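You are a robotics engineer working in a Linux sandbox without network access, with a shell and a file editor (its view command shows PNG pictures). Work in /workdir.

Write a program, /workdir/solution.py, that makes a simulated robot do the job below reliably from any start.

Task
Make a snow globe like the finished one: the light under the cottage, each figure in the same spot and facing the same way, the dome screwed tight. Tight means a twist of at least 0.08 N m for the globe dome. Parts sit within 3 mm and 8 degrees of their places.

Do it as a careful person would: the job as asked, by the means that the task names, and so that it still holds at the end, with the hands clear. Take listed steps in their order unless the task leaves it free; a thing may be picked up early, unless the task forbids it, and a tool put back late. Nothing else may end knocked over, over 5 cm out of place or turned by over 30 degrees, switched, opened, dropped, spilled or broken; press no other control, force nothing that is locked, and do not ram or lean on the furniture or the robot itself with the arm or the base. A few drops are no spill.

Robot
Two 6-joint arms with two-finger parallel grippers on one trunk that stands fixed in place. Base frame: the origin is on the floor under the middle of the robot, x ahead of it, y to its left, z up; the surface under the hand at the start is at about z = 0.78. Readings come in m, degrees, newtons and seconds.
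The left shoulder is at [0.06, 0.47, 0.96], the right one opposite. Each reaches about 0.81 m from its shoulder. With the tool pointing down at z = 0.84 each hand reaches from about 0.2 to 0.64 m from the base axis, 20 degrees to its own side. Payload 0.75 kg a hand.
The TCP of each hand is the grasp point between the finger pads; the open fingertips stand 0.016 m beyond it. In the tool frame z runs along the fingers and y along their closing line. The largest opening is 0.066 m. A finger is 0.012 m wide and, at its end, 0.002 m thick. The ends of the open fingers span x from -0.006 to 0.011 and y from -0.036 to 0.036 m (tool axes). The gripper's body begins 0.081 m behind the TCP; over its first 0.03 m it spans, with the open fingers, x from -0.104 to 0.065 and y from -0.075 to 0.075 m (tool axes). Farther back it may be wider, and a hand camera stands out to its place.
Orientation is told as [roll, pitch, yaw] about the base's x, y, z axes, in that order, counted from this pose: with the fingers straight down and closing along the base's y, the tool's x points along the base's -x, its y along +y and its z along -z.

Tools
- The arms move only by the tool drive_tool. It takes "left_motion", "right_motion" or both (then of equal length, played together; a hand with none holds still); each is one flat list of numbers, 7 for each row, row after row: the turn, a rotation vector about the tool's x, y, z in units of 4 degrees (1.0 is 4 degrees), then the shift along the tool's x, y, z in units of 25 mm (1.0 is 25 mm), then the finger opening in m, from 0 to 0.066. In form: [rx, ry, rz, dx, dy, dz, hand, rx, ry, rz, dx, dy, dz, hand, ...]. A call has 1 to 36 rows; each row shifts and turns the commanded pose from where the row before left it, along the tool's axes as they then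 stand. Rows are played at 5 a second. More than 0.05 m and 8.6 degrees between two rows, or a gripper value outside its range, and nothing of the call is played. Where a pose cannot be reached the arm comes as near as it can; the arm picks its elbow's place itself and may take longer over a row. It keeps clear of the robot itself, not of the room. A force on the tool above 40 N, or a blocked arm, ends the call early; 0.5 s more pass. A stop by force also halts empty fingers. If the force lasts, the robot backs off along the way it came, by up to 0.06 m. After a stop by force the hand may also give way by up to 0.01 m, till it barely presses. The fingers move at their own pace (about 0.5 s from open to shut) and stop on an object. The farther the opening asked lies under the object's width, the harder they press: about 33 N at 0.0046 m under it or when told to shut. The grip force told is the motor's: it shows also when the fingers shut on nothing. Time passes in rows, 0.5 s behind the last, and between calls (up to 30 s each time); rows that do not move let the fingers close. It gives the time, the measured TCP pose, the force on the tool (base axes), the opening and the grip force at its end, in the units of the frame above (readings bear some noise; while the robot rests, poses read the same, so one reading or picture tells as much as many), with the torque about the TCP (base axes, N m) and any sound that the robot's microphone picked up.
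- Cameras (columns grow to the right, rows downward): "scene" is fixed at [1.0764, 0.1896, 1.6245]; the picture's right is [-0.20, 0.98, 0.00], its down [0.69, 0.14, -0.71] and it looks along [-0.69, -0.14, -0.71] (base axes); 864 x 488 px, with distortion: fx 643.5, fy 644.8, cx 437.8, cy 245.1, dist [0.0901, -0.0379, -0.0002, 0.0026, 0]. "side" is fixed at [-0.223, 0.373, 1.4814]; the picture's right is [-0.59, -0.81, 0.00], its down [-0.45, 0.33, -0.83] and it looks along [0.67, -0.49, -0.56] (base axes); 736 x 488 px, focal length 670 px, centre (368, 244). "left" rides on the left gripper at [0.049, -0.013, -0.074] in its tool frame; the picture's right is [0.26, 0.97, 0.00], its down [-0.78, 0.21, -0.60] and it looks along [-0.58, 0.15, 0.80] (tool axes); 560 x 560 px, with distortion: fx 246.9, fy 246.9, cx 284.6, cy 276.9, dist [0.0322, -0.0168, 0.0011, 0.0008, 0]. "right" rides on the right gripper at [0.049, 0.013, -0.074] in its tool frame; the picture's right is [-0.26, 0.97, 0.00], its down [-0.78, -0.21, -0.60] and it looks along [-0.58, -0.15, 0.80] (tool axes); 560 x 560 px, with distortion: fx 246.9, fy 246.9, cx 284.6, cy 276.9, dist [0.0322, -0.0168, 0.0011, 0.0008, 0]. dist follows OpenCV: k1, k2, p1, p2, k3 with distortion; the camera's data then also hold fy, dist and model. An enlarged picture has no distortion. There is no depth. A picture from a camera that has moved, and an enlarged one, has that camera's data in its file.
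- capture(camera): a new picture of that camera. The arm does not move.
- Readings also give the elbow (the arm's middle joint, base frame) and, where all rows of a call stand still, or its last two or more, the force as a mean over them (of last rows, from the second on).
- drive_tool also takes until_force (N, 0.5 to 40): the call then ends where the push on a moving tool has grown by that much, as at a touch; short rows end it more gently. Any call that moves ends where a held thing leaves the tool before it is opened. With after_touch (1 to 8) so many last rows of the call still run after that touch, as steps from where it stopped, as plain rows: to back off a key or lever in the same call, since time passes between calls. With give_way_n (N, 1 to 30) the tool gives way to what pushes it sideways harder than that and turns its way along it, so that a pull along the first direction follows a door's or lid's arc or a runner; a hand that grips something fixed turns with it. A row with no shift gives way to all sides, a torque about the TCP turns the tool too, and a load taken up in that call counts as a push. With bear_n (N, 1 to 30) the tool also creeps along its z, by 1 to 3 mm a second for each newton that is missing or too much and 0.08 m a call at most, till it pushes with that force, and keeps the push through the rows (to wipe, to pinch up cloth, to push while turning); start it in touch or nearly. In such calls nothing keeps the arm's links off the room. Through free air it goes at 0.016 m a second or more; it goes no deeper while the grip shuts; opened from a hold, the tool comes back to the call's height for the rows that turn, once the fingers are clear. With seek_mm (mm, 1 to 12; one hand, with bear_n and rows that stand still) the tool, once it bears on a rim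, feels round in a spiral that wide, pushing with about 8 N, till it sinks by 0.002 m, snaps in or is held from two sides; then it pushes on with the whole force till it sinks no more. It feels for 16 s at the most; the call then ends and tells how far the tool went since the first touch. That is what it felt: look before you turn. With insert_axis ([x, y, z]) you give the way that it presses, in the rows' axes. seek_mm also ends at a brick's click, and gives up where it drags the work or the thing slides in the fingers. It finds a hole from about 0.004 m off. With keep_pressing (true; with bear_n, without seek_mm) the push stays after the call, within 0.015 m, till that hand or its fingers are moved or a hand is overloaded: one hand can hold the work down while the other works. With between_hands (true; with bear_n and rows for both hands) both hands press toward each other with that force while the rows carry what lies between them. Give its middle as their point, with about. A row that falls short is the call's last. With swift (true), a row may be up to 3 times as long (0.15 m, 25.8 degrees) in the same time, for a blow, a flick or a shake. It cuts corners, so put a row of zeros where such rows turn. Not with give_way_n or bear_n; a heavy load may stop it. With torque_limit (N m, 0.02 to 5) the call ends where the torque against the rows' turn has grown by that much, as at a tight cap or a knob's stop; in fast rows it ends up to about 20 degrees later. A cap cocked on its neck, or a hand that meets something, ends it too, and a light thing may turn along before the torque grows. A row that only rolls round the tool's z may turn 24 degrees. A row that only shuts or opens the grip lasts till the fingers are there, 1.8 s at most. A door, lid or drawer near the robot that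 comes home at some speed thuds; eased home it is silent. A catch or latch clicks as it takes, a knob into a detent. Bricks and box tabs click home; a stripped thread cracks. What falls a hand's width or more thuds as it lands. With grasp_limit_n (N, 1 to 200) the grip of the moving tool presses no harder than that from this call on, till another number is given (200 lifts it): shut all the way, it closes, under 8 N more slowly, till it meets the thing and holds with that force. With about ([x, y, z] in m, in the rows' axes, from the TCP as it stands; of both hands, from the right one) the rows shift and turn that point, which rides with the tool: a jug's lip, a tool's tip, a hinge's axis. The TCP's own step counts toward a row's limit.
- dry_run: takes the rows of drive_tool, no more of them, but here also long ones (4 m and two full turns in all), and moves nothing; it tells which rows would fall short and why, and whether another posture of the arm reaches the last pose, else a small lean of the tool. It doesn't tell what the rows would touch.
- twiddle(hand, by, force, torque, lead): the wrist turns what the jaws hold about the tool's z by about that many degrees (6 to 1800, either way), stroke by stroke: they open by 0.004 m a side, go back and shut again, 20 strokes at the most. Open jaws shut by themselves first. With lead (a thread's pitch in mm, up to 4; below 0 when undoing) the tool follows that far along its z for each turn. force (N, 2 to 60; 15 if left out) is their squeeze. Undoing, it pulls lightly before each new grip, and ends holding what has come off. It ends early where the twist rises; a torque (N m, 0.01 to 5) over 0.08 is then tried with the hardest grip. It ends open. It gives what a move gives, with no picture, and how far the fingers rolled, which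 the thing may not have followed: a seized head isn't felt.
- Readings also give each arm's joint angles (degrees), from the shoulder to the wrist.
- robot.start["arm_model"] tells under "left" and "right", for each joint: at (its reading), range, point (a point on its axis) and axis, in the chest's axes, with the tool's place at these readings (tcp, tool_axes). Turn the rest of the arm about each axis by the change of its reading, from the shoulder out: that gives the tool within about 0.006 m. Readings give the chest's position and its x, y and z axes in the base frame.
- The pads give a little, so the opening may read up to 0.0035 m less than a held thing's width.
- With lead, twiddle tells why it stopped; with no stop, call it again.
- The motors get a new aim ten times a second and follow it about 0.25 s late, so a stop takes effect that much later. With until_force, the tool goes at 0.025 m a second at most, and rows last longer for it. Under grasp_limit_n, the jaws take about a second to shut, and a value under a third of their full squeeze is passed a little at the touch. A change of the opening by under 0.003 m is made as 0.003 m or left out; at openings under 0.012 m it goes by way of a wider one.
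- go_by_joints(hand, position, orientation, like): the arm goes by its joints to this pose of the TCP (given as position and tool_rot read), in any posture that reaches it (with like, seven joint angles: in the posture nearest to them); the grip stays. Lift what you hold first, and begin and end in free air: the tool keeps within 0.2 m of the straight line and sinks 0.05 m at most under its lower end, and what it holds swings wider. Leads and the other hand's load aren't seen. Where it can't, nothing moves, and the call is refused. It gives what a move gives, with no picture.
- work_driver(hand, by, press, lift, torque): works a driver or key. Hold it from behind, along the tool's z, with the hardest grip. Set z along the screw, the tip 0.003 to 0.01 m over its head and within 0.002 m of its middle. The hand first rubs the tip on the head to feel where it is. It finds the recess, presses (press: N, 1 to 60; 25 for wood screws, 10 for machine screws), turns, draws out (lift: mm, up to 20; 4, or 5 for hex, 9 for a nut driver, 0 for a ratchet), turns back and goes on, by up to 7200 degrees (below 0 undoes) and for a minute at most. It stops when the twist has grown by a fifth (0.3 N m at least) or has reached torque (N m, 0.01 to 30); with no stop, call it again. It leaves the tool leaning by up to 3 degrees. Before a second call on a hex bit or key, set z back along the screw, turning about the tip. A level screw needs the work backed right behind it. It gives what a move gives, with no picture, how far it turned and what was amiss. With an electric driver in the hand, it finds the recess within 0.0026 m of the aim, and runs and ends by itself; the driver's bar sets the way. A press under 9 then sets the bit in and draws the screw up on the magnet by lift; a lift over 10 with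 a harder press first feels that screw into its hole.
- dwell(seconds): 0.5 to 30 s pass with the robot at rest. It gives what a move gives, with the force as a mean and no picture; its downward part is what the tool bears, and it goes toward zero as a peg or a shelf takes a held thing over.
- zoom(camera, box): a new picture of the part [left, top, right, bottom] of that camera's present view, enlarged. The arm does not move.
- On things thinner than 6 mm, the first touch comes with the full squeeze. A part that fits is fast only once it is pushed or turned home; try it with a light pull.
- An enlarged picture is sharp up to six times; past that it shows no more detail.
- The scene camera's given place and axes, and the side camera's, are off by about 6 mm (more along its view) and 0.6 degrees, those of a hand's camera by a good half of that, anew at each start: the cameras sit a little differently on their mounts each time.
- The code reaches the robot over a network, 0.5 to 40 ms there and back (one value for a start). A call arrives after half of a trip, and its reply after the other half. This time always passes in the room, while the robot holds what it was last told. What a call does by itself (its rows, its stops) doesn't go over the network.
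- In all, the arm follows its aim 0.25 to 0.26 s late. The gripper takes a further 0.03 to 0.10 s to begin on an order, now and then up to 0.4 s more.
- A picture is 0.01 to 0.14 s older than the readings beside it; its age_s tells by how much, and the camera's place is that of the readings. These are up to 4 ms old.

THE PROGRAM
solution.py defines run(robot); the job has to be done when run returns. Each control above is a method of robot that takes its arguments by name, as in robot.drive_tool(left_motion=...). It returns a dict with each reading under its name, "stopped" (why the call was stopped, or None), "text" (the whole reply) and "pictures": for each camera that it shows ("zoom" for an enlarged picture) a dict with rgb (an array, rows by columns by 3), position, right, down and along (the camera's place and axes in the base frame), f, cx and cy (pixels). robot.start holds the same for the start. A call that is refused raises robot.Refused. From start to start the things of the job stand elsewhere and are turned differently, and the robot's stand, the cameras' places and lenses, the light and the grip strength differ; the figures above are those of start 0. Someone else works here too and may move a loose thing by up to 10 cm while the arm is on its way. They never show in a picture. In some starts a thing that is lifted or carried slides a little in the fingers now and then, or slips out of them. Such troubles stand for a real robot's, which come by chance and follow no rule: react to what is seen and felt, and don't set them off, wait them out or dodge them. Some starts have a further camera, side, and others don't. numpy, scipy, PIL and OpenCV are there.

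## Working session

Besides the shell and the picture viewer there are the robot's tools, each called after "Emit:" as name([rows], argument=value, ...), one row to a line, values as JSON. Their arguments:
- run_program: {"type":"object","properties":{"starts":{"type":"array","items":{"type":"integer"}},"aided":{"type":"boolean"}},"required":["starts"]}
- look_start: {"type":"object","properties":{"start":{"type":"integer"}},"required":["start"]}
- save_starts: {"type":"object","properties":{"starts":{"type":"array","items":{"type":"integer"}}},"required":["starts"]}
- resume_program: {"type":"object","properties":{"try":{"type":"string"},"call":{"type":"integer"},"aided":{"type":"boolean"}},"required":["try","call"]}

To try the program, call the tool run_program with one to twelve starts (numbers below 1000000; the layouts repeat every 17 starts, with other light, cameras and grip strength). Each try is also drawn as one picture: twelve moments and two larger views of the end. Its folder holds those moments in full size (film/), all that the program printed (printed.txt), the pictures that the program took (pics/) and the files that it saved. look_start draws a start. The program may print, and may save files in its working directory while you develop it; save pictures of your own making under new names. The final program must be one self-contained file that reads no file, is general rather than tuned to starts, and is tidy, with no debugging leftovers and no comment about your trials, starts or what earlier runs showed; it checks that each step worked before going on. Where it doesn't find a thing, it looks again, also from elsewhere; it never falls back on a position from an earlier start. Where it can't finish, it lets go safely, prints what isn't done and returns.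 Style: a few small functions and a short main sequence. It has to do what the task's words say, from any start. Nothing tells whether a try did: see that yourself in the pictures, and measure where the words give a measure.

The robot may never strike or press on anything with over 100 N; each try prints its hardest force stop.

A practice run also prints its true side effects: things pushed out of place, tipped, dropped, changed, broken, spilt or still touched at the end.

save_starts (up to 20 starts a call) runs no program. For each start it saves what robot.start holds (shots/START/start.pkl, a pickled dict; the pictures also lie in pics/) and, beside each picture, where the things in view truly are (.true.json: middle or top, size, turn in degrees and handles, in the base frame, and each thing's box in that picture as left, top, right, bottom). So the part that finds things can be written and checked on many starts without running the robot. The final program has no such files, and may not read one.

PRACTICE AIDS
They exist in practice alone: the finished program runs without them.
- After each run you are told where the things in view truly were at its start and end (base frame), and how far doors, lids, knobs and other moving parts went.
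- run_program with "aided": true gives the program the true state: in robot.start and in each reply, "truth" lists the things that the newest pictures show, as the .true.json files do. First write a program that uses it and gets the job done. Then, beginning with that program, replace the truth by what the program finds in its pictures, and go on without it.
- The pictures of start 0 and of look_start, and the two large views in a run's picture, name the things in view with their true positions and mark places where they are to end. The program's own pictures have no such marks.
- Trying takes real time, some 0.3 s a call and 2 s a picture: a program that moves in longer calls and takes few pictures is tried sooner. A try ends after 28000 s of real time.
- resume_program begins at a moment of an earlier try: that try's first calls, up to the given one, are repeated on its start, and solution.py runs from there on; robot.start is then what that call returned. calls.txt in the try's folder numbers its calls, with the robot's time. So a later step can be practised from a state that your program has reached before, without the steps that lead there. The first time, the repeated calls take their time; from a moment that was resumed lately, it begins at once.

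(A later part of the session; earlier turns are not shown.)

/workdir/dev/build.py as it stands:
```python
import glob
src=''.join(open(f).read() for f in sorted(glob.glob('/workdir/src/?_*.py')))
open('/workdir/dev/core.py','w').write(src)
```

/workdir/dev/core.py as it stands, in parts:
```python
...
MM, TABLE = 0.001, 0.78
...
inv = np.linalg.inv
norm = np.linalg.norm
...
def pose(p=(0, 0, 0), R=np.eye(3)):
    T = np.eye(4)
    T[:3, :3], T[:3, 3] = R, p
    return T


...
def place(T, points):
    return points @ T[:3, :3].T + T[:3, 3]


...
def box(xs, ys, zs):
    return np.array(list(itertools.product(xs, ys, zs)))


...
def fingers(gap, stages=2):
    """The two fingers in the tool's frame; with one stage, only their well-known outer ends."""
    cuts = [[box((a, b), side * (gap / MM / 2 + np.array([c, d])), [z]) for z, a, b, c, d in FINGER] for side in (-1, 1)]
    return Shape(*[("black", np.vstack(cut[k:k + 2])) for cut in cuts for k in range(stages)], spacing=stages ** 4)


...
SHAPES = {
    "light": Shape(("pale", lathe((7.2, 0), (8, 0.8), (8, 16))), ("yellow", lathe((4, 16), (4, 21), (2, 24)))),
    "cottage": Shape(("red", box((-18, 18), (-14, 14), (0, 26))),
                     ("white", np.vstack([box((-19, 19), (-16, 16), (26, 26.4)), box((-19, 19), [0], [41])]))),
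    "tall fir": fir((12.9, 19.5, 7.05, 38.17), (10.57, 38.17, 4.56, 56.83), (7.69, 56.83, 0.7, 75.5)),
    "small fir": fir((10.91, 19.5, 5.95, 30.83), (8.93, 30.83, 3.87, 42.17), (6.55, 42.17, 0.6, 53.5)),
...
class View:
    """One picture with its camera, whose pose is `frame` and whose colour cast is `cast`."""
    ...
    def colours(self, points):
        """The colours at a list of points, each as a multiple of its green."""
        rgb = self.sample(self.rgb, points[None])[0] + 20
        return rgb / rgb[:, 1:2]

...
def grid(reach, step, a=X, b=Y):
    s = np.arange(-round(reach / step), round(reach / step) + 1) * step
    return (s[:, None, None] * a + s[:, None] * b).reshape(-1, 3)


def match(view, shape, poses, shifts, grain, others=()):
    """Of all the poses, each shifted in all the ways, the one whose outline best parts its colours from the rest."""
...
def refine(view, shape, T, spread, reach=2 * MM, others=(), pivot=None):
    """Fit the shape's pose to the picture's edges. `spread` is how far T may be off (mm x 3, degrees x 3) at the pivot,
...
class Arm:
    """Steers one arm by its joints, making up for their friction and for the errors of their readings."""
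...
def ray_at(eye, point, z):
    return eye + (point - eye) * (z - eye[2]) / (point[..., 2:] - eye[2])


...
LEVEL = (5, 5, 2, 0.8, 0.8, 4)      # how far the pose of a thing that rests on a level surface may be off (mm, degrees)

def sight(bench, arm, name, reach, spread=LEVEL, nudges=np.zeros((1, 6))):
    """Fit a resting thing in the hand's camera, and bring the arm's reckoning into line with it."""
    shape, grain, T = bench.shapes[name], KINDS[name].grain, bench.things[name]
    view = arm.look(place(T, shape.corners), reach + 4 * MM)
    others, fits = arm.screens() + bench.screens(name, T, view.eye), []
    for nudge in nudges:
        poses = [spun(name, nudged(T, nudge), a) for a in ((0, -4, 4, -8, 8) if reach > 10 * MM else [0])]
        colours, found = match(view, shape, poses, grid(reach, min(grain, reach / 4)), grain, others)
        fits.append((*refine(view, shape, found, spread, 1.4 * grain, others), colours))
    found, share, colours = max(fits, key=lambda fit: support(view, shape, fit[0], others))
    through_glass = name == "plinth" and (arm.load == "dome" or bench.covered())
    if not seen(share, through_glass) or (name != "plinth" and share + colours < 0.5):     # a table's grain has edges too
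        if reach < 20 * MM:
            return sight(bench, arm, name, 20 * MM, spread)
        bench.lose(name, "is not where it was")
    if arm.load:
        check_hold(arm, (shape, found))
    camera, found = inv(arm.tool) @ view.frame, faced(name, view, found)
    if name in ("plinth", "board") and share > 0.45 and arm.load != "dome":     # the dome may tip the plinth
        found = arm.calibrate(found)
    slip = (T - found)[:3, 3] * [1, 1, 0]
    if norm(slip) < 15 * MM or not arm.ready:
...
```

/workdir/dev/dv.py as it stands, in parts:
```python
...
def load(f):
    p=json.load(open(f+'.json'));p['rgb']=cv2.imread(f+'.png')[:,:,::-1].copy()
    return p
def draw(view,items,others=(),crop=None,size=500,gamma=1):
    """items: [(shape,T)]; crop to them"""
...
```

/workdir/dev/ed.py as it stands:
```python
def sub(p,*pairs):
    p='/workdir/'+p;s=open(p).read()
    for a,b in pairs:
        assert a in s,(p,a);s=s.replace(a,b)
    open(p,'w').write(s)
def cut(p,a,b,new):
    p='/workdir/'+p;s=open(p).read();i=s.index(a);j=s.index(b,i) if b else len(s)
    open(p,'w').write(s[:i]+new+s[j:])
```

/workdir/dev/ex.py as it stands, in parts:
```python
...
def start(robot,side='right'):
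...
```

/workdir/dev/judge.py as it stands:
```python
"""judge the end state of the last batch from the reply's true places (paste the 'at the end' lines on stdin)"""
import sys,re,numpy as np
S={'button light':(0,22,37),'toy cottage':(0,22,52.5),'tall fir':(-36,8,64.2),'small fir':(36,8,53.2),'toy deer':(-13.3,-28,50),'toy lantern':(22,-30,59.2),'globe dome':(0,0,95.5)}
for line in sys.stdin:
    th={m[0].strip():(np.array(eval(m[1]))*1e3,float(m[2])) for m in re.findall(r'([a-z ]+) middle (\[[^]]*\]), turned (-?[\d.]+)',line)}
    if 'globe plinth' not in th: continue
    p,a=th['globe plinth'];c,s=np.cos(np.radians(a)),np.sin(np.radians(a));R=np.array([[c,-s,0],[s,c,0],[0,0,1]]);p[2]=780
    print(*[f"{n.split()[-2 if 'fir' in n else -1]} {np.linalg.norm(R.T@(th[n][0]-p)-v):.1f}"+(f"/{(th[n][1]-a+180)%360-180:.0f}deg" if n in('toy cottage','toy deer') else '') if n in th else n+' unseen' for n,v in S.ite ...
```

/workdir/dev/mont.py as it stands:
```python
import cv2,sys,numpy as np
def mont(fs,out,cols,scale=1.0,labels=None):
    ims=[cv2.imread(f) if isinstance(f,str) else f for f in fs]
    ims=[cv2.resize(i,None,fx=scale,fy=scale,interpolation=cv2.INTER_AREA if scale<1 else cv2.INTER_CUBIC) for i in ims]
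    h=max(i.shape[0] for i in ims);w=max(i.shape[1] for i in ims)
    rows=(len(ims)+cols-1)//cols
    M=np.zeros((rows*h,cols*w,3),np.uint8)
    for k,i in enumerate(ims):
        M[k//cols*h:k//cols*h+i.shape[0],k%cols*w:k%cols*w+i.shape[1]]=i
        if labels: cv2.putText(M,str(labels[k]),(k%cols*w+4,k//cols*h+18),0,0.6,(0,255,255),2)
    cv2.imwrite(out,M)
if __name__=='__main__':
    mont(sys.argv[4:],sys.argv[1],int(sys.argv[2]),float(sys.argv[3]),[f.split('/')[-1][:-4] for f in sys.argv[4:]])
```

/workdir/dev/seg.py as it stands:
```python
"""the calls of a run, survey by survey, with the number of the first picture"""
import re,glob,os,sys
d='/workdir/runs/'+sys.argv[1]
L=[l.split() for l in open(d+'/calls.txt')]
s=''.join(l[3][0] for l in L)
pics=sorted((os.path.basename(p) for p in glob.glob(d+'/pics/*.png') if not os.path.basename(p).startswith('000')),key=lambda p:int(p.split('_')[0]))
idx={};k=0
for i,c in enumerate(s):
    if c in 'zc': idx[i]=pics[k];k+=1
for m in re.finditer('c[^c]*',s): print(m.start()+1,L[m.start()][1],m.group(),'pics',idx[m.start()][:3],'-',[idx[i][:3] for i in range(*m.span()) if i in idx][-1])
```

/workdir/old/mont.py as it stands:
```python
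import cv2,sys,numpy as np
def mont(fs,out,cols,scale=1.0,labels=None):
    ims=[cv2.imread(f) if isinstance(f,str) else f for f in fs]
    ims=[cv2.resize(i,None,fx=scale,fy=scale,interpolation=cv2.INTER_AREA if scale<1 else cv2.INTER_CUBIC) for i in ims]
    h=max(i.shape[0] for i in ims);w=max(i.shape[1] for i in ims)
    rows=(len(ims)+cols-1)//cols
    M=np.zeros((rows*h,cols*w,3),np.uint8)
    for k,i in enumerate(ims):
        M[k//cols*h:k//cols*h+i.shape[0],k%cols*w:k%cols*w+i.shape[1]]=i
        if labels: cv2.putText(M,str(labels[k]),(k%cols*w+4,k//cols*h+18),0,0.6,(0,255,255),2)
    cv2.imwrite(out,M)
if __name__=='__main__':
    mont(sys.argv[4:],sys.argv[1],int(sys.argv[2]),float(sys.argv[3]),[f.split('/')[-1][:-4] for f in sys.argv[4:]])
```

Emit:
run_program(starts=[356,365,366,369])

```text
start 356: the program ran to its end; ended at 1040 s after 584 calls; force stops 0; side effects: none; picture: runs/113_start356/film.png
truly, at the start (base frame, m): globe plinth middle [0.337, -0.065, 0.798], turned 102.0 degrees; button light middle [0.409, 0.109, 0.792], turned -25.0 degrees; toy cottage middle [0.276, 0.155, 0.795], turned -171.0 degrees; tall fir middle [0.5, 0.067, 0.818], turned -114.0 degrees; small fir middle [0.263, 0.264, 0.807], turned 59.0 degrees; toy deer middle [0.325, 0.202, 0.81], turned -90.0 degrees; toy lantern middle [0.394, 0.258, 0.819], turned -90.0 degrees; globe dome middle [0.351, -0.227, 0.85], turned -96.0 degrees; figure board middle [0.36, 0.203, 0.788], turned -90.0 degrees; clear wrapper middle [0.587, 0.072, 0.785], its own corners [[0.553, 0.076, 0.78], [0.561, 0.052, 0.78], [0.62, 0.075, 0.78], [0.615, 0.089, 0.781]], 72% lying open; fox card middle [0.579, 0.377, 0.781], turned -48.0 degrees; paper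 hat cutout middle [0.576, 0.478, 0.781], turned 101.0 degrees; frosted paper sprig middle [0.604, 0.401, 0.78], turned 45.0 degrees; paste spatula middle [0.676, -0.006, 0.787], turned -147.0 degrees; paper deer cutout middle [0.627, 0.382, 0.781], turned 23.0 degrees; plywood sledge shape middle [0.611, 0.492, 0.783], turned 70.0 degrees
truly, at the end (base frame, m): globe plinth middle [0.336, -0.065, 0.798], turned 103.0 degrees; button light middle [0.314, -0.069, 0.817], turned 178.0 degrees; toy cottage middle [0.315, -0.07, 0.832], turned 103.0 degrees; tall fir middle [0.336, -0.101, 0.844], turned -115.0 degrees; small fir middle [0.32, -0.032, 0.833], turned 146.0 degrees; toy deer middle [0.366, -0.071, 0.83], turned 103.0 degrees; toy lantern middle [0.36, -0.037, 0.839], turned -105.0 degrees; globe dome middle [0.336, -0.065, 0.876], turned -161.0 degrees; finished snow globe middle [0.344, -0.396, 0.863], turned -105.0 degrees; paper hat cutout middle [0.576, 0.478, 0.781], turned 101.0 degrees; foam tape roll middle [0.599, 0.56, 0.785], turned -90.0 degrees; plywood sledge shape middle [0.611, 0.492, 0.783], turned 70.0 degrees; paper poinsettia middle [0.614, 0.495, 0.78], turned 63.0 degrees; fox card middle [0.579, 0.377, 0.781], turned -48.0 degrees; soft dusting brush middle [0.524, -0.31, 0.785], turned -87.0 degrees; paper baubles cutout middle [0.627, 0.457, 0.782], turned -131.0 degrees
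The snow globe is finished.

start 365: the program ran to its end; ended at 934 s after 542 calls; force stops 0; side effects: none; picture: runs/113_start365/film.png
truly, at the start (base frame, m): globe plinth middle [0.491, -0.079, 0.798], turned -86.0 degrees; button light middle [0.364, 0.091, 0.792], turned -138.0 degrees; toy cottage middle [0.511, 0.065, 0.816], turned 50.0 degrees; tall fir middle [0.615, 0.081, 0.818], turned 163.0 degrees; small fir middle [0.435, -0.216, 0.807], turned -156.0 degrees; toy deer middle [0.421, 0.117, 0.81], turned -91.0 degrees; toy lantern middle [0.492, 0.172, 0.819], turned -91.0 degrees; globe dome middle [0.528, -0.245, 0.85], turned 177.0 degrees; figure board middle [0.456, 0.118, 0.788], turned -91.0 degrees; finished snow globe middle [0.45, -0.431, 0.863], turned -71.0 degrees; clear wrapper middle [0.687, 0.022, 0.785], its own corners [[0.653, 0.026, 0.78], [0.661, 0.002, 0.78], [0.72, 0.025, 0.78], [0.715, 0.039, 0.781]], 72% lying open; soft dusting brush middle [0.624, -0.36, 0.785], turned -87.0 degrees
truly, at the end (base frame, m): globe plinth middle [0.497, -0.106, 0.798], turned -96.0 degrees; button light middle [0.518, -0.108, 0.817], turned 168.0 degrees; toy cottage middle [0.518, -0.108, 0.832], turned -96.0 degrees; tall fir middle [0.508, -0.071, 0.844], turned 111.0 degrees; small fir middle [0.501, -0.142, 0.833], turned -124.0 degrees; toy deer middle [0.47, -0.09, 0.83], turned -96.0 degrees; toy lantern middle [0.465, -0.125, 0.839], turned -162.0 degrees; globe dome middle [0.497, -0.106, 0.876], turned 32.0 degrees; finished snow globe middle [0.45, -0.431, 0.863], turned -71.0 degrees; soft dusting brush middle [0.624, -0.36, 0.785], turned -87.0 degrees
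Trying again: the light is not where it was
The snow globe is finished.

start 366: the program ran to its end; ended at 976 s after 616 calls; force stops 0; side effects: none; picture: runs/113_start366/film.png
truly, at the start (base frame, m): globe plinth middle [0.454, -0.095, 0.798], turned -86.0 degrees; button light middle [0.486, 0.132, 0.792], turned -5.0 degrees; toy cottage middle [0.492, 0.195, 0.8], turned -84.0 degrees; tall fir middle [0.347, 0.251, 0.818], turned -164.0 degrees; small fir middle [0.321, -0.024, 0.807], turned -10.0 degrees; toy deer middle [0.365, 0.099, 0.81], turned -90.0 degrees; toy lantern middle [0.435, 0.155, 0.819], turned -90.0 degrees; globe dome middle [0.446, -0.275, 0.85], turned -111.0 degrees; figure board middle [0.4, 0.1, 0.788], turned -90.0 degrees
truly, at the end (base frame, m): globe plinth middle [0.463, -0.097, 0.798], turned -75.0 degrees; button light middle [0.484, -0.092, 0.817], turned -51.0 degrees; toy cottage middle [0.485, -0.091, 0.832], turned -75.0 degrees; tall fir middle [0.462, -0.061, 0.844], turned -121.0 degrees; small fir middle [0.481, -0.13, 0.833], turned -9.0 degrees; toy deer middle [0.433, -0.091, 0.83], turned -75.0 degrees; toy lantern middle [0.44, -0.126, 0.839], turned 77.0 degrees; globe dome middle [0.463, -0.097, 0.876], turned 165.0 degrees; finished snow globe middle [0.46, -0.457, 0.863], turned -95.0 degrees; soft dusting brush middle [0.574, -0.36, 0.785], turned -87.0 degrees; paper hat cutout middle [0.626, 0.428, 0.781], turned 101.0 degrees; foam tape roll middle [0.649, 0.51, 0.785], turned -90.0 degrees; plywood sledge shape middle [0.661, 0.442, 0.783], turned 70.0 degrees; flat paintbrush middle [0.609, -0.35, 0.785], turned -82.0 degrees; paper poinsettia middle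 [0.664, 0.445, 0.78], turned 63.0 degrees
Trying again: the fingers did not close on the light
The snow globe is finished.

start 369: the program ran to its end; ended at 947 s after 499 calls; force stops 0; side effects: none; picture: runs/113_start369/film.png
truly, at the start (base frame, m): globe plinth middle [0.46, -0.079, 0.798], turned 8.0 degrees; button light middle [0.303, 0.031, 0.808], turned -103.0 degrees; toy cottage middle [0.255, 0.011, 0.8], turned 74.0 degrees; tall fir middle [0.477, 0.057, 0.818], turned 110.0 degrees; small fir middle [0.269, -0.08, 0.807], turned -53.0 degrees; toy deer middle [0.323, 0.111, 0.81], turned -91.0 degrees; toy lantern middle [0.394, 0.165, 0.819], turned -91.0 degrees; globe dome middle [0.362, -0.251, 0.85], turned 10.0 degrees; figure board middle [0.358, 0.111, 0.788], turned -91.0 degrees; clear wrapper middle [0.587, 0.022, 0.785], its own corners [[0.553, 0.026, 0.78], [0.561, 0.001, 0.78], [0.62, 0.025, 0.78], [0.615, 0.039, 0.781]], 72% lying open; finished snow globe middle [0.407, -0.422, 0.863], turned -81.0 degrees; soft dusting brush middle [0.524, -0.36, 0.785], turned -87.0 degrees; fox card middle [0.579, 0.327, 0.781], turned -48.0 degrees; fine paintbrush middle [0.65, 0.0, 0.783], turned 23.0 degrees; flat paintbrush middle [0.559, -0.35, 0.785], turned -82.0 degrees; paste spatula middle [0.676, -0.056, 0.787], turned -147.0 degrees
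truly, at the end (base frame, m): globe plinth middle [0.458, -0.083, 0.798], turned 9.0 degrees; button light middle [0.454, -0.061, 0.817], turned -86.0 degrees; toy cottage middle [0.454, -0.061, 0.832], turned 9.0 degrees; tall fir middle [0.421, -0.08, 0.844], turned 84.0 degrees; small fir middle [0.492, -0.069, 0.833], turned 84.0 degrees; toy deer middle [0.449, -0.112, 0.83], turned 9.0 degrees; toy lantern middle [0.484, -0.109, 0.839], turned -143.0 degrees; globe dome middle [0.458, -0.083, 0.876], turned -66.0 degrees; finished snow globe middle [0.407, -0.422, 0.863], turned -81.0 degrees; soft dusting brush middle [0.524, -0.36, 0.785], turned -87.0 degrees; paper hat cutout middle [0.576, 0.428, 0.781], turned 101.0 degrees; foam tape roll middle [0.599, 0.509, 0.785], turned -90.0 degrees; flat paintbrush middle [0.559, -0.35, 0.785], turned -82.0 degrees; plywood sledge shape middle [0.611, 0.442, 0.783], turned 70.0 degrees; paper poinsettia middle [0.614, 0.445, 0.78], turned 63.0 degrees; greeting card middle [0.58, 0.68, 0.78], turned -84.0 degrees
The snow globe is finished.
```

```bash
cd /workdir; python3 dev/judge.py <<'E'
globe plinth middle [0.336, -0.065, 0.798], turned 103.0 degrees; button light middle [0.314, -0.069, 0.817], turned 178.0 degrees; toy cottage middle [0.315, -0.07, 0.832], turned 103.0 degrees; tall fir middle [0.336, -0.101, 0.844], turned -115.0 degrees; small fir middle [0.32, -0.032, 0.833], turned 146.0 degrees; toy deer middle [0.366, -0.071, 0.83], turned 103.0 degrees; toy lantern middle [0.36, -0.037, 0.839], turned -105.0 degrees; globe dome middle [0.336, -0.065, 0.876], turned -161.0 degrees
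globe plinth middle [0.497, -0.106, 0.798], turned -96.0 degrees; button light middle [0.518, -0.108, 0.817], turned 168.0 degrees; toy cottage middle [0.518, -0.108, 0.832], turned -96.0 degrees; tall fir middle [0.508, -0.071, 0.844], turned 111.0 degrees; small fir middle [0.501, -0.142, 0.833], turned -124.0 degrees; toy deer middle [0.47, -0.09, 0.83], turned -96.0 degrees; toy lantern middle [0.465, -0.125, 0.839], turned -162.0 degrees; globe dome middle [0.497, -0.106, 0.876], turned 32.0 degrees
globe plinth middle [0.463, -0.097, 0.798], turned -75.0 degrees; button light middle [0.484, -0.092, 0.817], turned -51.0 degrees; toy cottage middle [0.485, -0.091, 0.832], turned -75.0 degrees; tall fir middle [0.462, -0.061, 0.844], turned -121.0 degrees; small fir middle [0.481, -0.13, 0.833], turned -9.0 degrees; toy deer middle [0.433, -0.091, 0.83], turned -75.0 degrees; toy lantern middle [0.44, -0.126, 0.839], turned 77.0 degrees; globe dome middle [0.463, -0.097, 0.876], turned 165.0 degrees
globe plinth middle [0.458, -0.083, 0.798], turned 9.0 degrees; button light middle [0.454, -0.061, 0.817], turned -86.0 degrees; toy cottage middle [0.454, -0.061, 0.832], turned 9.0 degrees; tall fir middle [0.421, -0.08, 0.844], turned 84.0 degrees; small fir middle [0.492, -0.069, 0.833], turned 84.0 degrees; toy deer middle [0.449, -0.112, 0.83], turned 9.0 degrees; toy lantern middle [0.484, -0.109, 0.839], turned -143.0 degrees; globe dome middle [0.458, -0.083, 0.876], turned -66.0 degrees
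E
python3 dev/seg.py 113_start365 2>&1 | sed -n '1,4p;$p' | cut -c1-200;python3 dev/seg.py 113_start365 2>&1 | tail -3 | cut -c1-200; python3 dev/seg.py 113_start366 2>&1 | head -7 | cut -c1-200
```

```text
light 1.1 | cottage 0.7/0deg | tall 0.9 | small 0.4 | deer 0.7/0deg | lantern 0.4 | dome 0.5
light 0.9 | cottage 1.1/0deg | tall 0.7 | small 0.7 | deer 0.6/0deg | lantern 0.4 | dome 0.5
light 0.7 | cottage 1.0/0deg | tall 1.0 | small 1.0 | deer 0.6/0deg | lantern 0.3 | dome 0.5
light 0.6 | cottage 0.8/0deg | tall 0.8 | small 0.6 | deer 0.8/0deg | lantern 0.5 | dome 0.5
3 9.1 czzzzzzzzzzzzzzzzzddzdzdzzzd pics 004 - 034
31 42.9 cdzdddzzddd pics 037 - 046
42 70.8 czzzzzzzzddzdzdzzzd pics 052 - 071
61 92.7 cdzdddzdddddddzzddzzddzzdddzzdzzddddzdd pics 074 - 118
533 932.9 czzzzzzzzz pics 583 - 592
363 667.1 czdzddzddddddzzddzzdzzdzzdddzzdzzddddzdd pics 407 - 445
403 746.6 cdzdddzdddddddddddddzdzdddddddddddddzdddzdddddddddddddzdzdddddddddddddzddzdddddddddddddzdzdddddddddddddzdzdddddddddzddzdddddddzddd pics 449 - 579
533 932.9 czzzzzzzzz pics 583 - 592
3 9.3 czzzzzzzzzzzzzzzzzddzdzdzzzd pics 004 - 034
31 41.8 czzzzzzzzzdzdddzzdddddddd pics 037 - 055
56 83.8 czzzzzzzzzddzdzdzzzd pics 068 - 088
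76 103.5 czzzzzzzzzzzzdzdddzdddddddzzddzzddzzdddddddzzdzzddddzdd pics 091 - 152
131 193.7 czzzzzzzzzzzzdzdzdddzddddddzddzddddd pics 156 - 189
167 253.2 czzzzzzzzzzddzdzdzzzd pics 196 - 216
188 280.7 czzzzzzzzzzzzdzdzdddzdddddddzzddzzdzzddzzdzzddddzdd pics 218 - 269
```

```bash
cd /workdir && sel(){ ls runs/$1/pics/*.png | awk -F/ -v a=$2 -v b=$3 '{split($NF,x,"_"); if(x[1]>=a && x[1]<=b) print}'; }; python3 dev/mont.py dev/m1.png 5 0.5 $(sel 113_start366 37 37) $(sel 113_start366 47 68) $(sel 113_start365 37 52)
```

```text
(no output)
```

View /workdir/dev/m1.png

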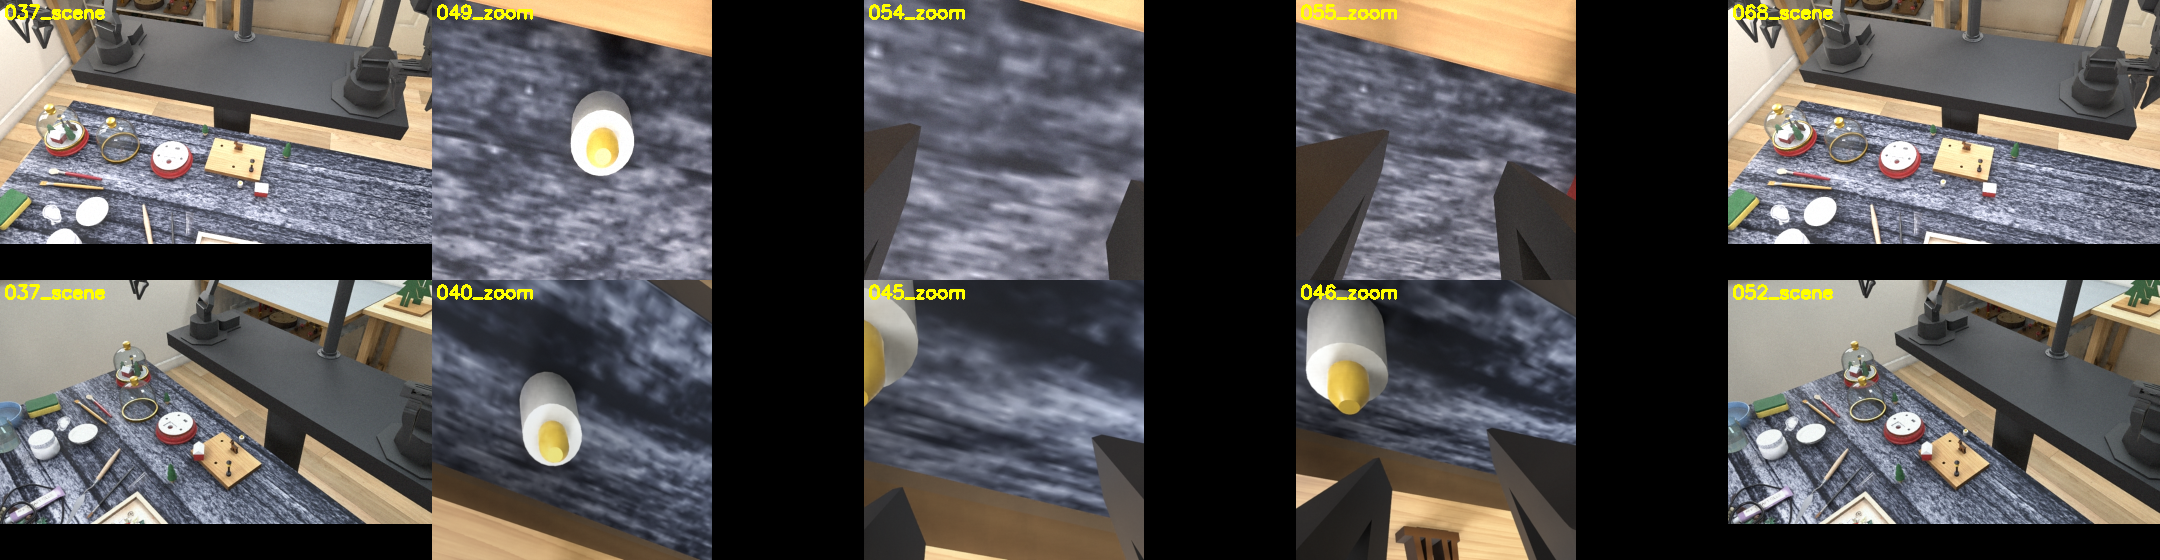

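```bash
cd /workdir/dev && cat > /tmp/f.py <<'E'
from dv import *
ims=[]
for run,side,n0,n in(('113_start366','right','054','055'),('109_start341','right','046','047'),('113_start365','right','045','046')):
    class R: start={**pickle.load(open('../shots/0/start.pkl','rb'))}
    a=Arm(R(),side);L=View(load(f'../runs/{run}/pics/000_{side}'));tool=L.frame@inv(a.mount)
    cast=np.median(L.colours(place(tool,box((0,3,6),np.array([-1,1])*44,range(-36,-15,2))*MM)),0)
    v0=View(load(f'../runs/{run}/pics/{n0}_zoom'));c=v0.eye+v0.frame[:3,:3]@np.r_[(v0.size/2-v0.centre)/v0.f,1]
    v=View(load(f'../runs/{run}/pics/{n}_zoom'),cast);sh=SHAPES['light'];o=[];oth=[(fingers(.028),v.frame@inv(a.mount))]
    for dz in(-8,-4,0,4,8):
      p=ray_at(v.eye,c,TABLE+.012+dz*MM)
      for d in grid(.5*MM,.5*MM)[::2]:
        col,U=match(v,sh,[pose(p+d-.012*Z)],grid(20*MM,1.2*MM),1.2*MM,oth);U,s=refine(v,sh,U,LEVEL,1.7*MM,oth);o.append((round(s,2),round(col,2),round(norm((U[:3,3]-p)[:2])/MM),U))
    o.sort(key=lambda x:-x[0]);print(run,cast.round(2),[tuple(map(float,x[:3])) for x in o[:6]]);ims.append(draw(v,[(sh,o[0][3])],crop=False,size=360))
cv2.imwrite('m1.png',np.hstack(ims))
E
PYTHONPATH=.:$PYTHONPATH python3 /tmp/f.py; cd ..; python3 - <<'E'
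import glob,re
# how often the wider second look at a figure was needed and what it gave
for f in sorted(glob.glob('runs/*/log.txt')):
    if int(f.split('/')[1][:3])<46: continue
    L=[re.match(r'\s*(\d+)\s+v(\d+) ([a-z ]+) (0\.\d\d) shift(.*)',l) for l in open(f)]
    for a,b in zip(L,L[1:]):
        if a and b and a[1]==b[1] and a[3]==b[3] and a[3] not in('plinth','board'): print(f[5:20],a[2],a[3],a[4],re.sub(' +',' ',a[5]))
E
```

```text
113_start366 [0.98 1.   0.98] [(0.22, 0.11, 28.0), (0.21, 0.1, 27.0), (0.2, 0.1, 27.0), (0.2, 0.11, 28.0), (0.2, 0.1, 27.0), (0.19, 0.11, 28.0)]
109_start341 [1.   1.   0.98] [(0.16, 0.09, 22.0), (0.15, 0.09, 22.0), (0.14, 0.09, 22.0), (0.14, 0.08, 22.0), (0.12, 0.08, 22.0), (0.11, 0.08, 18.0)]
113_start365 [1. 1. 1.] [(0.19, 0.32, 24.0), (0.17, 0.32, 24.0), (0.16, 0.29, 21.0), (0.15, 0.29, 22.0), (0.15, 0.28, 21.0), (0.12, 0.16, 22.0)]
079_start226/lo 28 cottage 0.18  [0.0 0.0] [ 6.3 -4.3 -0.3 0.1 0.1 -2.7]
095_start2014/l 15 light 0.08  [0.0 0.0] [18.1 -1.5 -2.0 -0.1 -0.3 -0.2]
106_start3016/l 67 small fir 0.20  [0.0 0.0] [ 8.9 -4.0 -1.9 -0.4 -0.7 -3.7]
106_start3016/l 88 small fir 0.29  [-3.3 -2.8] [ 0.0 0.0 -0.7 -0.3 -0.5 -0.0]
```

View /workdir/dev/m1.png

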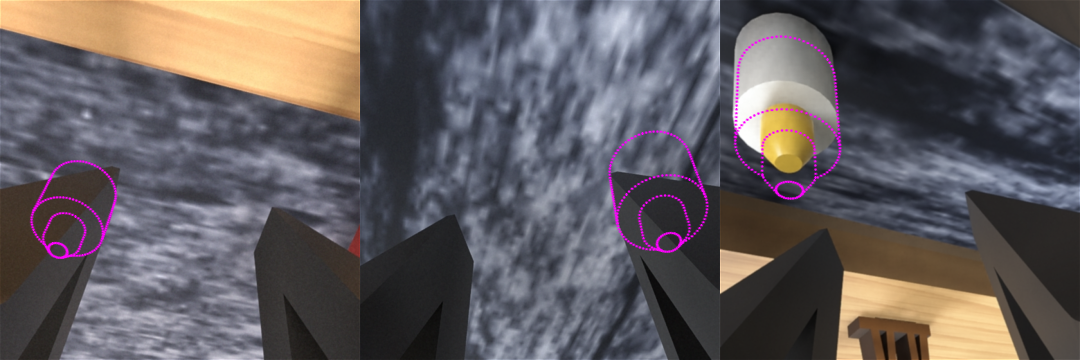

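```bash
cd /workdir/dev && cat > /tmp/e.py <<'E'
from ed import *
import glob
f=[p[9:] for p in glob.glob('/workdir/src/*.py') if 'def sight' in open(p).read()][0]
sub(f,('''        if reach < 20 * MM:
            return sight(''','''        if reach < 20 * MM and name in ("plinth", "board", "dome"):
            return sight('''))
E
PYTHONPATH=.:$PYTHONPATH python3 /tmp/e.py && python3 build.py && cd .. && diff dev/core.py solution.py; cp dev/core.py solution.py; cp dev/core.py dev/sol_114.py; python3 -c "import solution; print([(s,s%17) for s in (357,358,368,383)])"
```

```text
1110c1110
<         if reach < 20 * MM and name in ("plinth", "board", "dome"):
---
>         if reach < 20 * MM:
[(357, 0), (358, 1), (368, 11), (383, 9)]
```

Emit:
run_program(starts=[357,358,368,383])

```text
start 357: the program ran to its end; ended at 878 s after 547 calls; force stops 0; side effects: none; picture: runs/114_start357/film.png
truly, at the start (base frame, m): globe plinth middle [0.499, -0.135, 0.798], turned -16.0 degrees; button light middle [0.373, -0.119, 0.792], turned -84.0 degrees; toy cottage middle [0.357, -0.195, 0.8], turned 93.0 degrees; tall fir middle [0.558, 0.003, 0.818], turned -49.0 degrees; small fir middle [0.426, 0.194, 0.807], turned 72.0 degrees; toy deer middle [0.362, 0.058, 0.81], turned -93.0 degrees; toy lantern middle [0.434, 0.11, 0.819], turned -93.0 degrees; globe dome middle [0.391, -0.323, 0.85], turned 7.0 degrees; figure board middle [0.397, 0.056, 0.788], turned -93.0 degrees; finished snow globe middle [0.399, -0.497, 0.863], turned -85.0 degrees; soft dusting brush middle [0.574, -0.41, 0.785], turned -87.0 degrees; flat paintbrush middle [0.609, -0.4, 0.785], turned -82.0 degrees; small sorting dish middle [0.675, -0.29, 0.793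], turned -90.0 degrees; paste spatula middle [0.726, -0.106, 0.787], turned -147.0 degrees; clear wrapper middle [0.637, -0.028, 0.785], its own corners [[0.603, -0.024, 0.78], [0.611, -0.049, 0.78], [0.67, -0.025, 0.78], [0.665, -0.011, 0.781]], 72% lying open; fox card middle [0.629, 0.277, 0.781], turned -48.0 degrees
truly, at the end (base frame, m): globe plinth middle [0.503, -0.138, 0.798], turned -18.0 degrees; button light middle [0.511, -0.118, 0.817], turned -33.0 degrees; toy cottage middle [0.51, -0.117, 0.832], turned -18.0 degrees; tall fir middle [0.472, -0.12, 0.844], turned -75.0 degrees; small fir middle [0.54, -0.141, 0.833], turned 151.0 degrees; toy deer middle [0.483, -0.161, 0.83], turned -18.0 degrees; toy lantern middle [0.516, -0.173, 0.839], turned -35.0 degrees; globe dome middle [0.503, -0.138, 0.876], turned 88.0 degrees; finished snow globe middle [0.399, -0.497, 0.863], turned -85.0 degrees; soft dusting brush middle [0.574, -0.41, 0.785], turned -87.0 degrees; flat paintbrush middle [0.609, -0.4, 0.785], turned -82.0 degrees; foam tape roll middle [0.649, 0.459, 0.785], turned -90.0 degrees; greeting card middle [0.63, 0.63, 0.78], turned -84.0 degrees; paper hat cutout middle [0.626, 0.378, 0.781], turned 101.0 degrees
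The snow globe is finished.

start 358: the program ran to its end; ended at 910 s after 558 calls; force stops 0; side effects: none; picture: runs/114_start358/film.png
truly, at the start (base frame, m): globe plinth middle [0.428, -0.128, 0.798], turned -92.0 degrees; button light middle [0.292, -0.185, 0.792], turned 123.0 degrees; toy cottage middle [0.356, -0.009, 0.816], turned 164.0 degrees; tall fir middle [0.482, -0.025, 0.818], turned -92.0 degrees; small fir middle [0.419, 0.087, 0.807], turned -104.0 degrees; toy deer middle [0.282, 0.046, 0.81], turned -91.0 degrees; toy lantern middle [0.353, 0.1, 0.819], turned -91.0 degrees; globe dome middle [0.396, -0.314, 0.85], turned -113.0 degrees; figure board middle [0.317, 0.045, 0.788], turned -91.0 degrees; clear wrapper middle [0.587, -0.028, 0.785], its own corners [[0.553, -0.024, 0.78], [0.561, -0.049, 0.78], [0.62, -0.025, 0.78], [0.615, -0.011, 0.781]], 72% lying open
truly, at the end (base frame, m): globe plinth middle [0.429, -0.125, 0.798], turned -97.0 degrees; button light middle [0.45, -0.128, 0.817], turned -177.0 degrees; toy cottage middle [0.45, -0.128, 0.832], turned -97.0 degrees; tall fir middle [0.441, -0.09, 0.844], turned -89.0 degrees; small fir middle [0.433, -0.162, 0.833], turned 176.0 degrees; toy deer middle [0.403, -0.109, 0.83], turned -97.0 degrees; toy lantern middle [0.397, -0.143, 0.839], turned -112.0 degrees; globe dome middle [0.429, -0.125, 0.876], turned 173.0 degrees; finished snow globe middle [0.367, -0.495, 0.863], turned -106.0 degrees; soft dusting brush middle [0.524, -0.41, 0.785], turned -87.0 degrees; flat paintbrush middle [0.559, -0.4, 0.785], turned -82.0 degrees; foam tape roll middle [0.599, 0.459, 0.785], turned -90.0 degrees; greeting card middle [0.58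, 0.63, 0.78], turned -84.0 degrees; paper hat cutout middle [0.576, 0.378, 0.781], turned 101.0 degrees; plywood sledge shape middle [0.611, 0.392, 0.783], turned 70.0 degrees; paper poinsettia middle [0.614, 0.395, 0.78], turned 63.0 degrees
The snow globe is finished.

start 368: the program ran to its end; ended at 920 s after 596 calls; force stops 0; side effects: none; picture: runs/114_start368/film.png
truly, at the start (base frame, m): globe plinth middle [0.352, -0.047, 0.798], turned -79.0 degrees; button light middle [0.253, 0.275, 0.792], turned -45.0 degrees; toy cottage middle [0.363, 0.119, 0.816], turned -133.0 degrees; tall fir middle [0.266, 0.146, 0.818], turned 27.0 degrees; small fir middle [0.499, 0.159, 0.807], turned -56.0 degrees; toy deer middle [0.315, 0.149, 0.81], turned -90.0 degrees; toy lantern middle [0.385, 0.205, 0.819], turned -90.0 degrees; globe dome middle [0.379, -0.213, 0.85], turned 11.0 degrees; figure board middle [0.35, 0.15, 0.788], turned -90.0 degrees; fox card middle [0.579, 0.377, 0.781], turned -48.0 degrees; frosted paper sprig middle [0.604, 0.401, 0.78], turned 45.0 degrees; clear wrapper middle [0.587, 0.072, 0.785], its own corners [[0.553, 0.076, 0.78], [0.561, 0.052, 0.78], [0.62, 0.075, 0.78], [0.615, 0.089, 0.781]], 72% lying open; paper deer cutout middle [0.627, 0.382, 0.781], turned 23.0 degrees; paper hat cutout middle [0.576, 0.478, 0.781], turned 101.0 degrees; paste spatula middle [0.676, -0.006, 0.787], turned -147.0 degrees
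truly, at the end (base frame, m): globe plinth middle [0.354, -0.052, 0.798], turned -85.0 degrees; button light middle [0.376, -0.05, 0.817], turned 38.0 degrees; toy cottage middle [0.376, -0.05, 0.832], turned -85.0 degrees; tall fir middle [0.36, -0.015, 0.844], turned -39.0 degrees; small fir middle [0.366, -0.087, 0.833], turned -155.0 degrees; toy deer middle [0.325, -0.041, 0.83], turned -85.0 degrees; toy lantern middle [0.327, -0.076, 0.839], turned 117.0 degrees; globe dome middle [0.354, -0.052, 0.876], turned 170.0 degrees; finished snow globe middle [0.412, -0.396, 0.863], turned -81.0 degrees; paper hat cutout middle [0.576, 0.478, 0.781], turned 101.0 degrees; foam tape roll middle [0.599, 0.56, 0.785], turned -90.0 degrees; plywood sledge shape middle [0.611, 0.492, 0.783], turned 70.0 degrees; fox card middle [0.579, 0.377, 0.781], turned -48.0 degrees; paper poinsettia middle [0.614, 0.495, 0.78], turned 63.0 degrees; soft dusting brush middle [0.524, -0.31, 0.785], turned -87.0 degrees; paper baubles cutout middle [0.627, 0.457, 0.782], turned -131.0 degrees
Trying again: the lantern cannot be brought to its place by either hand
Trying again: the right arm was stopped: stopped in row 13 (right hand): the held thing left the tool; the commanded pose is now the measured one
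Trying again: the right arm was stopped: stopped in row 7 (right hand): the held thing left the tool; the commanded pose is now the measured one
The snow globe is finished.

start 383: the program ran to its end; ended at 998 s after 598 calls; force stops 0; side effects: none; picture: runs/114_start383/film.png
truly, at the start (base frame, m): globe plinth middle [0.454, -0.096, 0.798], turned -86.0 degrees; button light middle [0.486, 0.132, 0.792], turned -5.0 degrees; toy cottage middle [0.492, 0.195, 0.8], turned -84.0 degrees; tall fir middle [0.347, 0.251, 0.818], turned -164.0 degrees; small fir middle [0.321, -0.024, 0.807], turned -10.0 degrees; toy deer middle [0.365, 0.099, 0.81], turned -90.0 degrees; toy lantern middle [0.435, 0.155, 0.819], turned -90.0 degrees; globe dome middle [0.446, -0.275, 0.85], turned -111.0 degrees; figure board middle [0.4, 0.1, 0.788], turned -90.0 degrees
truly, at the end (base frame, m): globe plinth middle [0.452, -0.105, 0.798], turned -95.0 degrees; button light middle [0.474, -0.107, 0.817], turned -10.0 degrees; toy cottage middle [0.473, -0.107, 0.832], turned -95.0 degrees; tall fir middle [0.462, -0.07, 0.844], turned -136.0 degrees; small fir middle [0.457, -0.141, 0.833], turned 12.0 degrees; toy deer middle [0.425, -0.09, 0.83], turned -95.0 degrees; toy lantern middle [0.42, -0.124, 0.839], turned 173.0 degrees; globe dome middle [0.452, -0.105, 0.876], turned -12.0 degrees; finished snow globe middle [0.46, -0.457, 0.863], turned -95.0 degrees; soft dusting brush middle [0.574, -0.36, 0.785], turned -87.0 degrees; paper hat cutout middle [0.626, 0.428, 0.781], turned 101.0 degrees; foam tape roll middle [0.649, 0.509, 0.785], turned -90.0 degrees; plywood sledge shape middle [0.661, 0.442, 0.783], turned 70.0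 degrees; flat paintbrush middle [0.609, -0.35, 0.785], turned -82.0 degrees; paper poinsettia middle [0.664, 0.445, 0.78], turned 63.0 degrees
The snow globe is finished.
```

```bash
cd /workdir; cmp solution.py dev/sol_114.py; python3 dev/judge.py <<'E'
globe plinth middle [0.503, -0.138, 0.798], turned -18.0 degrees; button light middle [0.511, -0.118, 0.817], turned -33.0 degrees; toy cottage middle [0.51, -0.117, 0.832], turned -18.0 degrees; tall fir middle [0.472, -0.12, 0.844], turned -75.0 degrees; small fir middle [0.54, -0.141, 0.833], turned 151.0 degrees; toy deer middle [0.483, -0.161, 0.83], turned -18.0 degrees; toy lantern middle [0.516, -0.173, 0.839], turned -35.0 degrees; globe dome middle [0.503, -0.138, 0.876], turned 88.0 degrees
globe plinth middle [0.429, -0.125, 0.798], turned -97.0 degrees; button light middle [0.45, -0.128, 0.817], turned -177.0 degrees; toy cottage middle [0.45, -0.128, 0.832], turned -97.0 degrees; tall fir middle [0.441, -0.09, 0.844], turned -89.0 degrees; small fir middle [0.433, -0.162, 0.833], turned 176.0 degrees; toy deer middle [0.403, -0.109, 0.83], turned -97.0 degrees; toy lantern middle [0.397, -0.143, 0.839], turned -112.0 degrees; globe dome middle [0.429, -0.125, 0.876], turned 173.0 degrees
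globe plinth middle [0.354, -0.052, 0.798], turned -85.0 degrees; button light middle [0.376, -0.05, 0.817], turned 38.0 degrees; toy cottage middle [0.376, -0.05, 0.832], turned -85.0 degrees; tall fir middle [0.36, -0.015, 0.844], turned -39.0 degrees; small fir middle [0.366, -0.087, 0.833], turned -155.0 degrees; toy deer middle [0.325, -0.041, 0.83], turned -85.0 degrees; toy lantern middle [0.327, -0.076, 0.839], turned 117.0 degrees; globe dome middle [0.354, -0.052, 0.876], turned 170.0 degrees
globe plinth middle [0.452, -0.105, 0.798], turned -95.0 degrees; button light middle [0.474, -0.107, 0.817], turned -10.0 degrees; toy cottage middle [0.473, -0.107, 0.832], turned -95.0 degrees; tall fir middle [0.462, -0.07, 0.844], turned -136.0 degrees; small fir middle [0.457, -0.141, 0.833], turned 12.0 degrees; toy deer middle [0.425, -0.09, 0.83], turned -95.0 degrees; toy lantern middle [0.42, -0.124, 0.839], turned 173.0 degrees; globe dome middle [0.452, -0.105, 0.876], turned -12.0 degrees
E
python3 dev/seg.py 114_start368 2>&1 | cut -c1-160
```

```text
light 1.5 | cottage 0.5/0deg | tall 1.1 | small 0.6 | deer 1.4/0deg | lantern 1.4 | dome 0.5
light 0.9 | cottage 1.0/0deg | tall 0.5 | small 0.6 | deer 0.6/0deg | lantern 0.5 | dome 0.5
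light 0.1 | cottage 0.5/0deg | tall 1.3 | small 0.9 | deer 0.2/0deg | lantern 1.1 | dome 0.5
light 0.1 | cottage 1.0/0deg | tall 1.1 | small 0.6 | deer 0.7/0deg | lantern 0.4 | dome 0.5
3 9.1 czzzzzzzzzzzzzzzzzzzzzzzdzzddzdzdzzzd pics 004 - 044
40 47.2 czzzzzzzzzdzddzdddddzzddzzdzzddddzzdzzddddzdd pics 047 - 097
85 116.3 czzzzzzzzzdzdzdzdddzdddddddzzddzzdzzddzzdzzddddzdd pics 102 - 156
135 193.2 czzzzzzzzzdzddzdddddzzddzzdzzdddddddddzzdzzddddzdd pics 160 - 212
185 271.4 czzzzzzzzzdzdddzdddddddzddzddddd pics 215 - 244
217 332.3 czzzzzzzzzzddzdzdzzzd pics 250 - 269
238 358.9 czzzzzzzzzzdzdddzddddddzzddzzdzzdddzzdzzddddzdd pics 272 - 318
285 429.2 czzzzzzzzz pics 322 - 331
295 441.9 czzzzzzzzzzzzzdzdddzddddddzzddzzddzzddzzdzzddddzdd pics 332 - 381
345 519.1 czzzzzzzzzdzdddzddddddzzdzzdzzddzzdzzddddzdd pics 384 - 426
389 582.2 czdzddzddddddd pics 430 - 436
403 612.5 czzzzzzzzzddzdzdzzzd pics 444 - 462
423 644.1 czzzzzzzzzdzddzddddddd pics 464 - 478
445 673.7 czzzzzzzzzddzdzdzzzd pics 486 - 504
465 705.3 czdzddzdddddzzdzzddzzdzzddzzdzzddddzdd pics 506 - 542
503 782.8 cdzddzddddddddddddddddddddddddddddddddzdzdddddddddddddddddddddddddddddzdzdddddddzddd pics 545 - 627
587 918.5 czzzzzzzzz pics 632 - 641
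```

```bash
cd /workdir && cmp solution.py dev/sol_114.py && echo same && wc -l solution.py && ls runs | tail -8 && python3 dev/seg.py runs/114_start368 | tail -120
```

```text
same
1544 solution.py
113_start356
113_start365
113_start366
113_start369
114_start357
114_start358
114_start368
114_start383Traceback (most recent call last):
  File "/workdir/dev/seg.py", line 4, in <module>
    L=[l.split() for l in open(d+'/calls.txt')]
                          ~~~~^^^^^^^^^^^^^^^^
FileNotFoundError: [Errno 2] No such file or directory: '/workdir/runs/runs/114_start368/calls.txt'
```

```bash
cd /workdir && cat runs/114_start368/printed.txt | tail -40; ls runs/114_start368/pics | tail -80 | grep png
```

```text
Trying again: the lantern cannot be brought to its place by either hand
Trying again: the right arm was stopped: stopped in row 13 (right hand): the held thing left the tool; the commanded pose is now the measured one
Trying again: the right arm was stopped: stopped in row 7 (right hand): the held thing left the tool; the commanded pose is now the measured one
The snow globe is finished.
498_zoom.png
500_zoom.png
502_zoom.png
503_zoom.png
504_zoom.png
506_scene.png
507_zoom.png
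509_zoom.png
512_zoom.png
518_zoom.png
519_zoom.png
521_zoom.png
522_zoom.png
526_zoom.png
527_zoom.png
529_zoom.png
530_zoom.png
533_zoom.png
534_zoom.png
536_zoom.png
537_zoom.png
542_zoom.png
545_scene.png
547_zoom.png
550_zoom.png
584_zoom.png
586_zoom.png
617_zoom.png
619_zoom.png
627_zoom.png
632_scene.png
633_zoom.png
634_zoom.png
635_zoom.png
636_zoom.png
637_zoom.png
638_zoom.png
639_zoom.png
640_zoom.png
641_zoom.png
```

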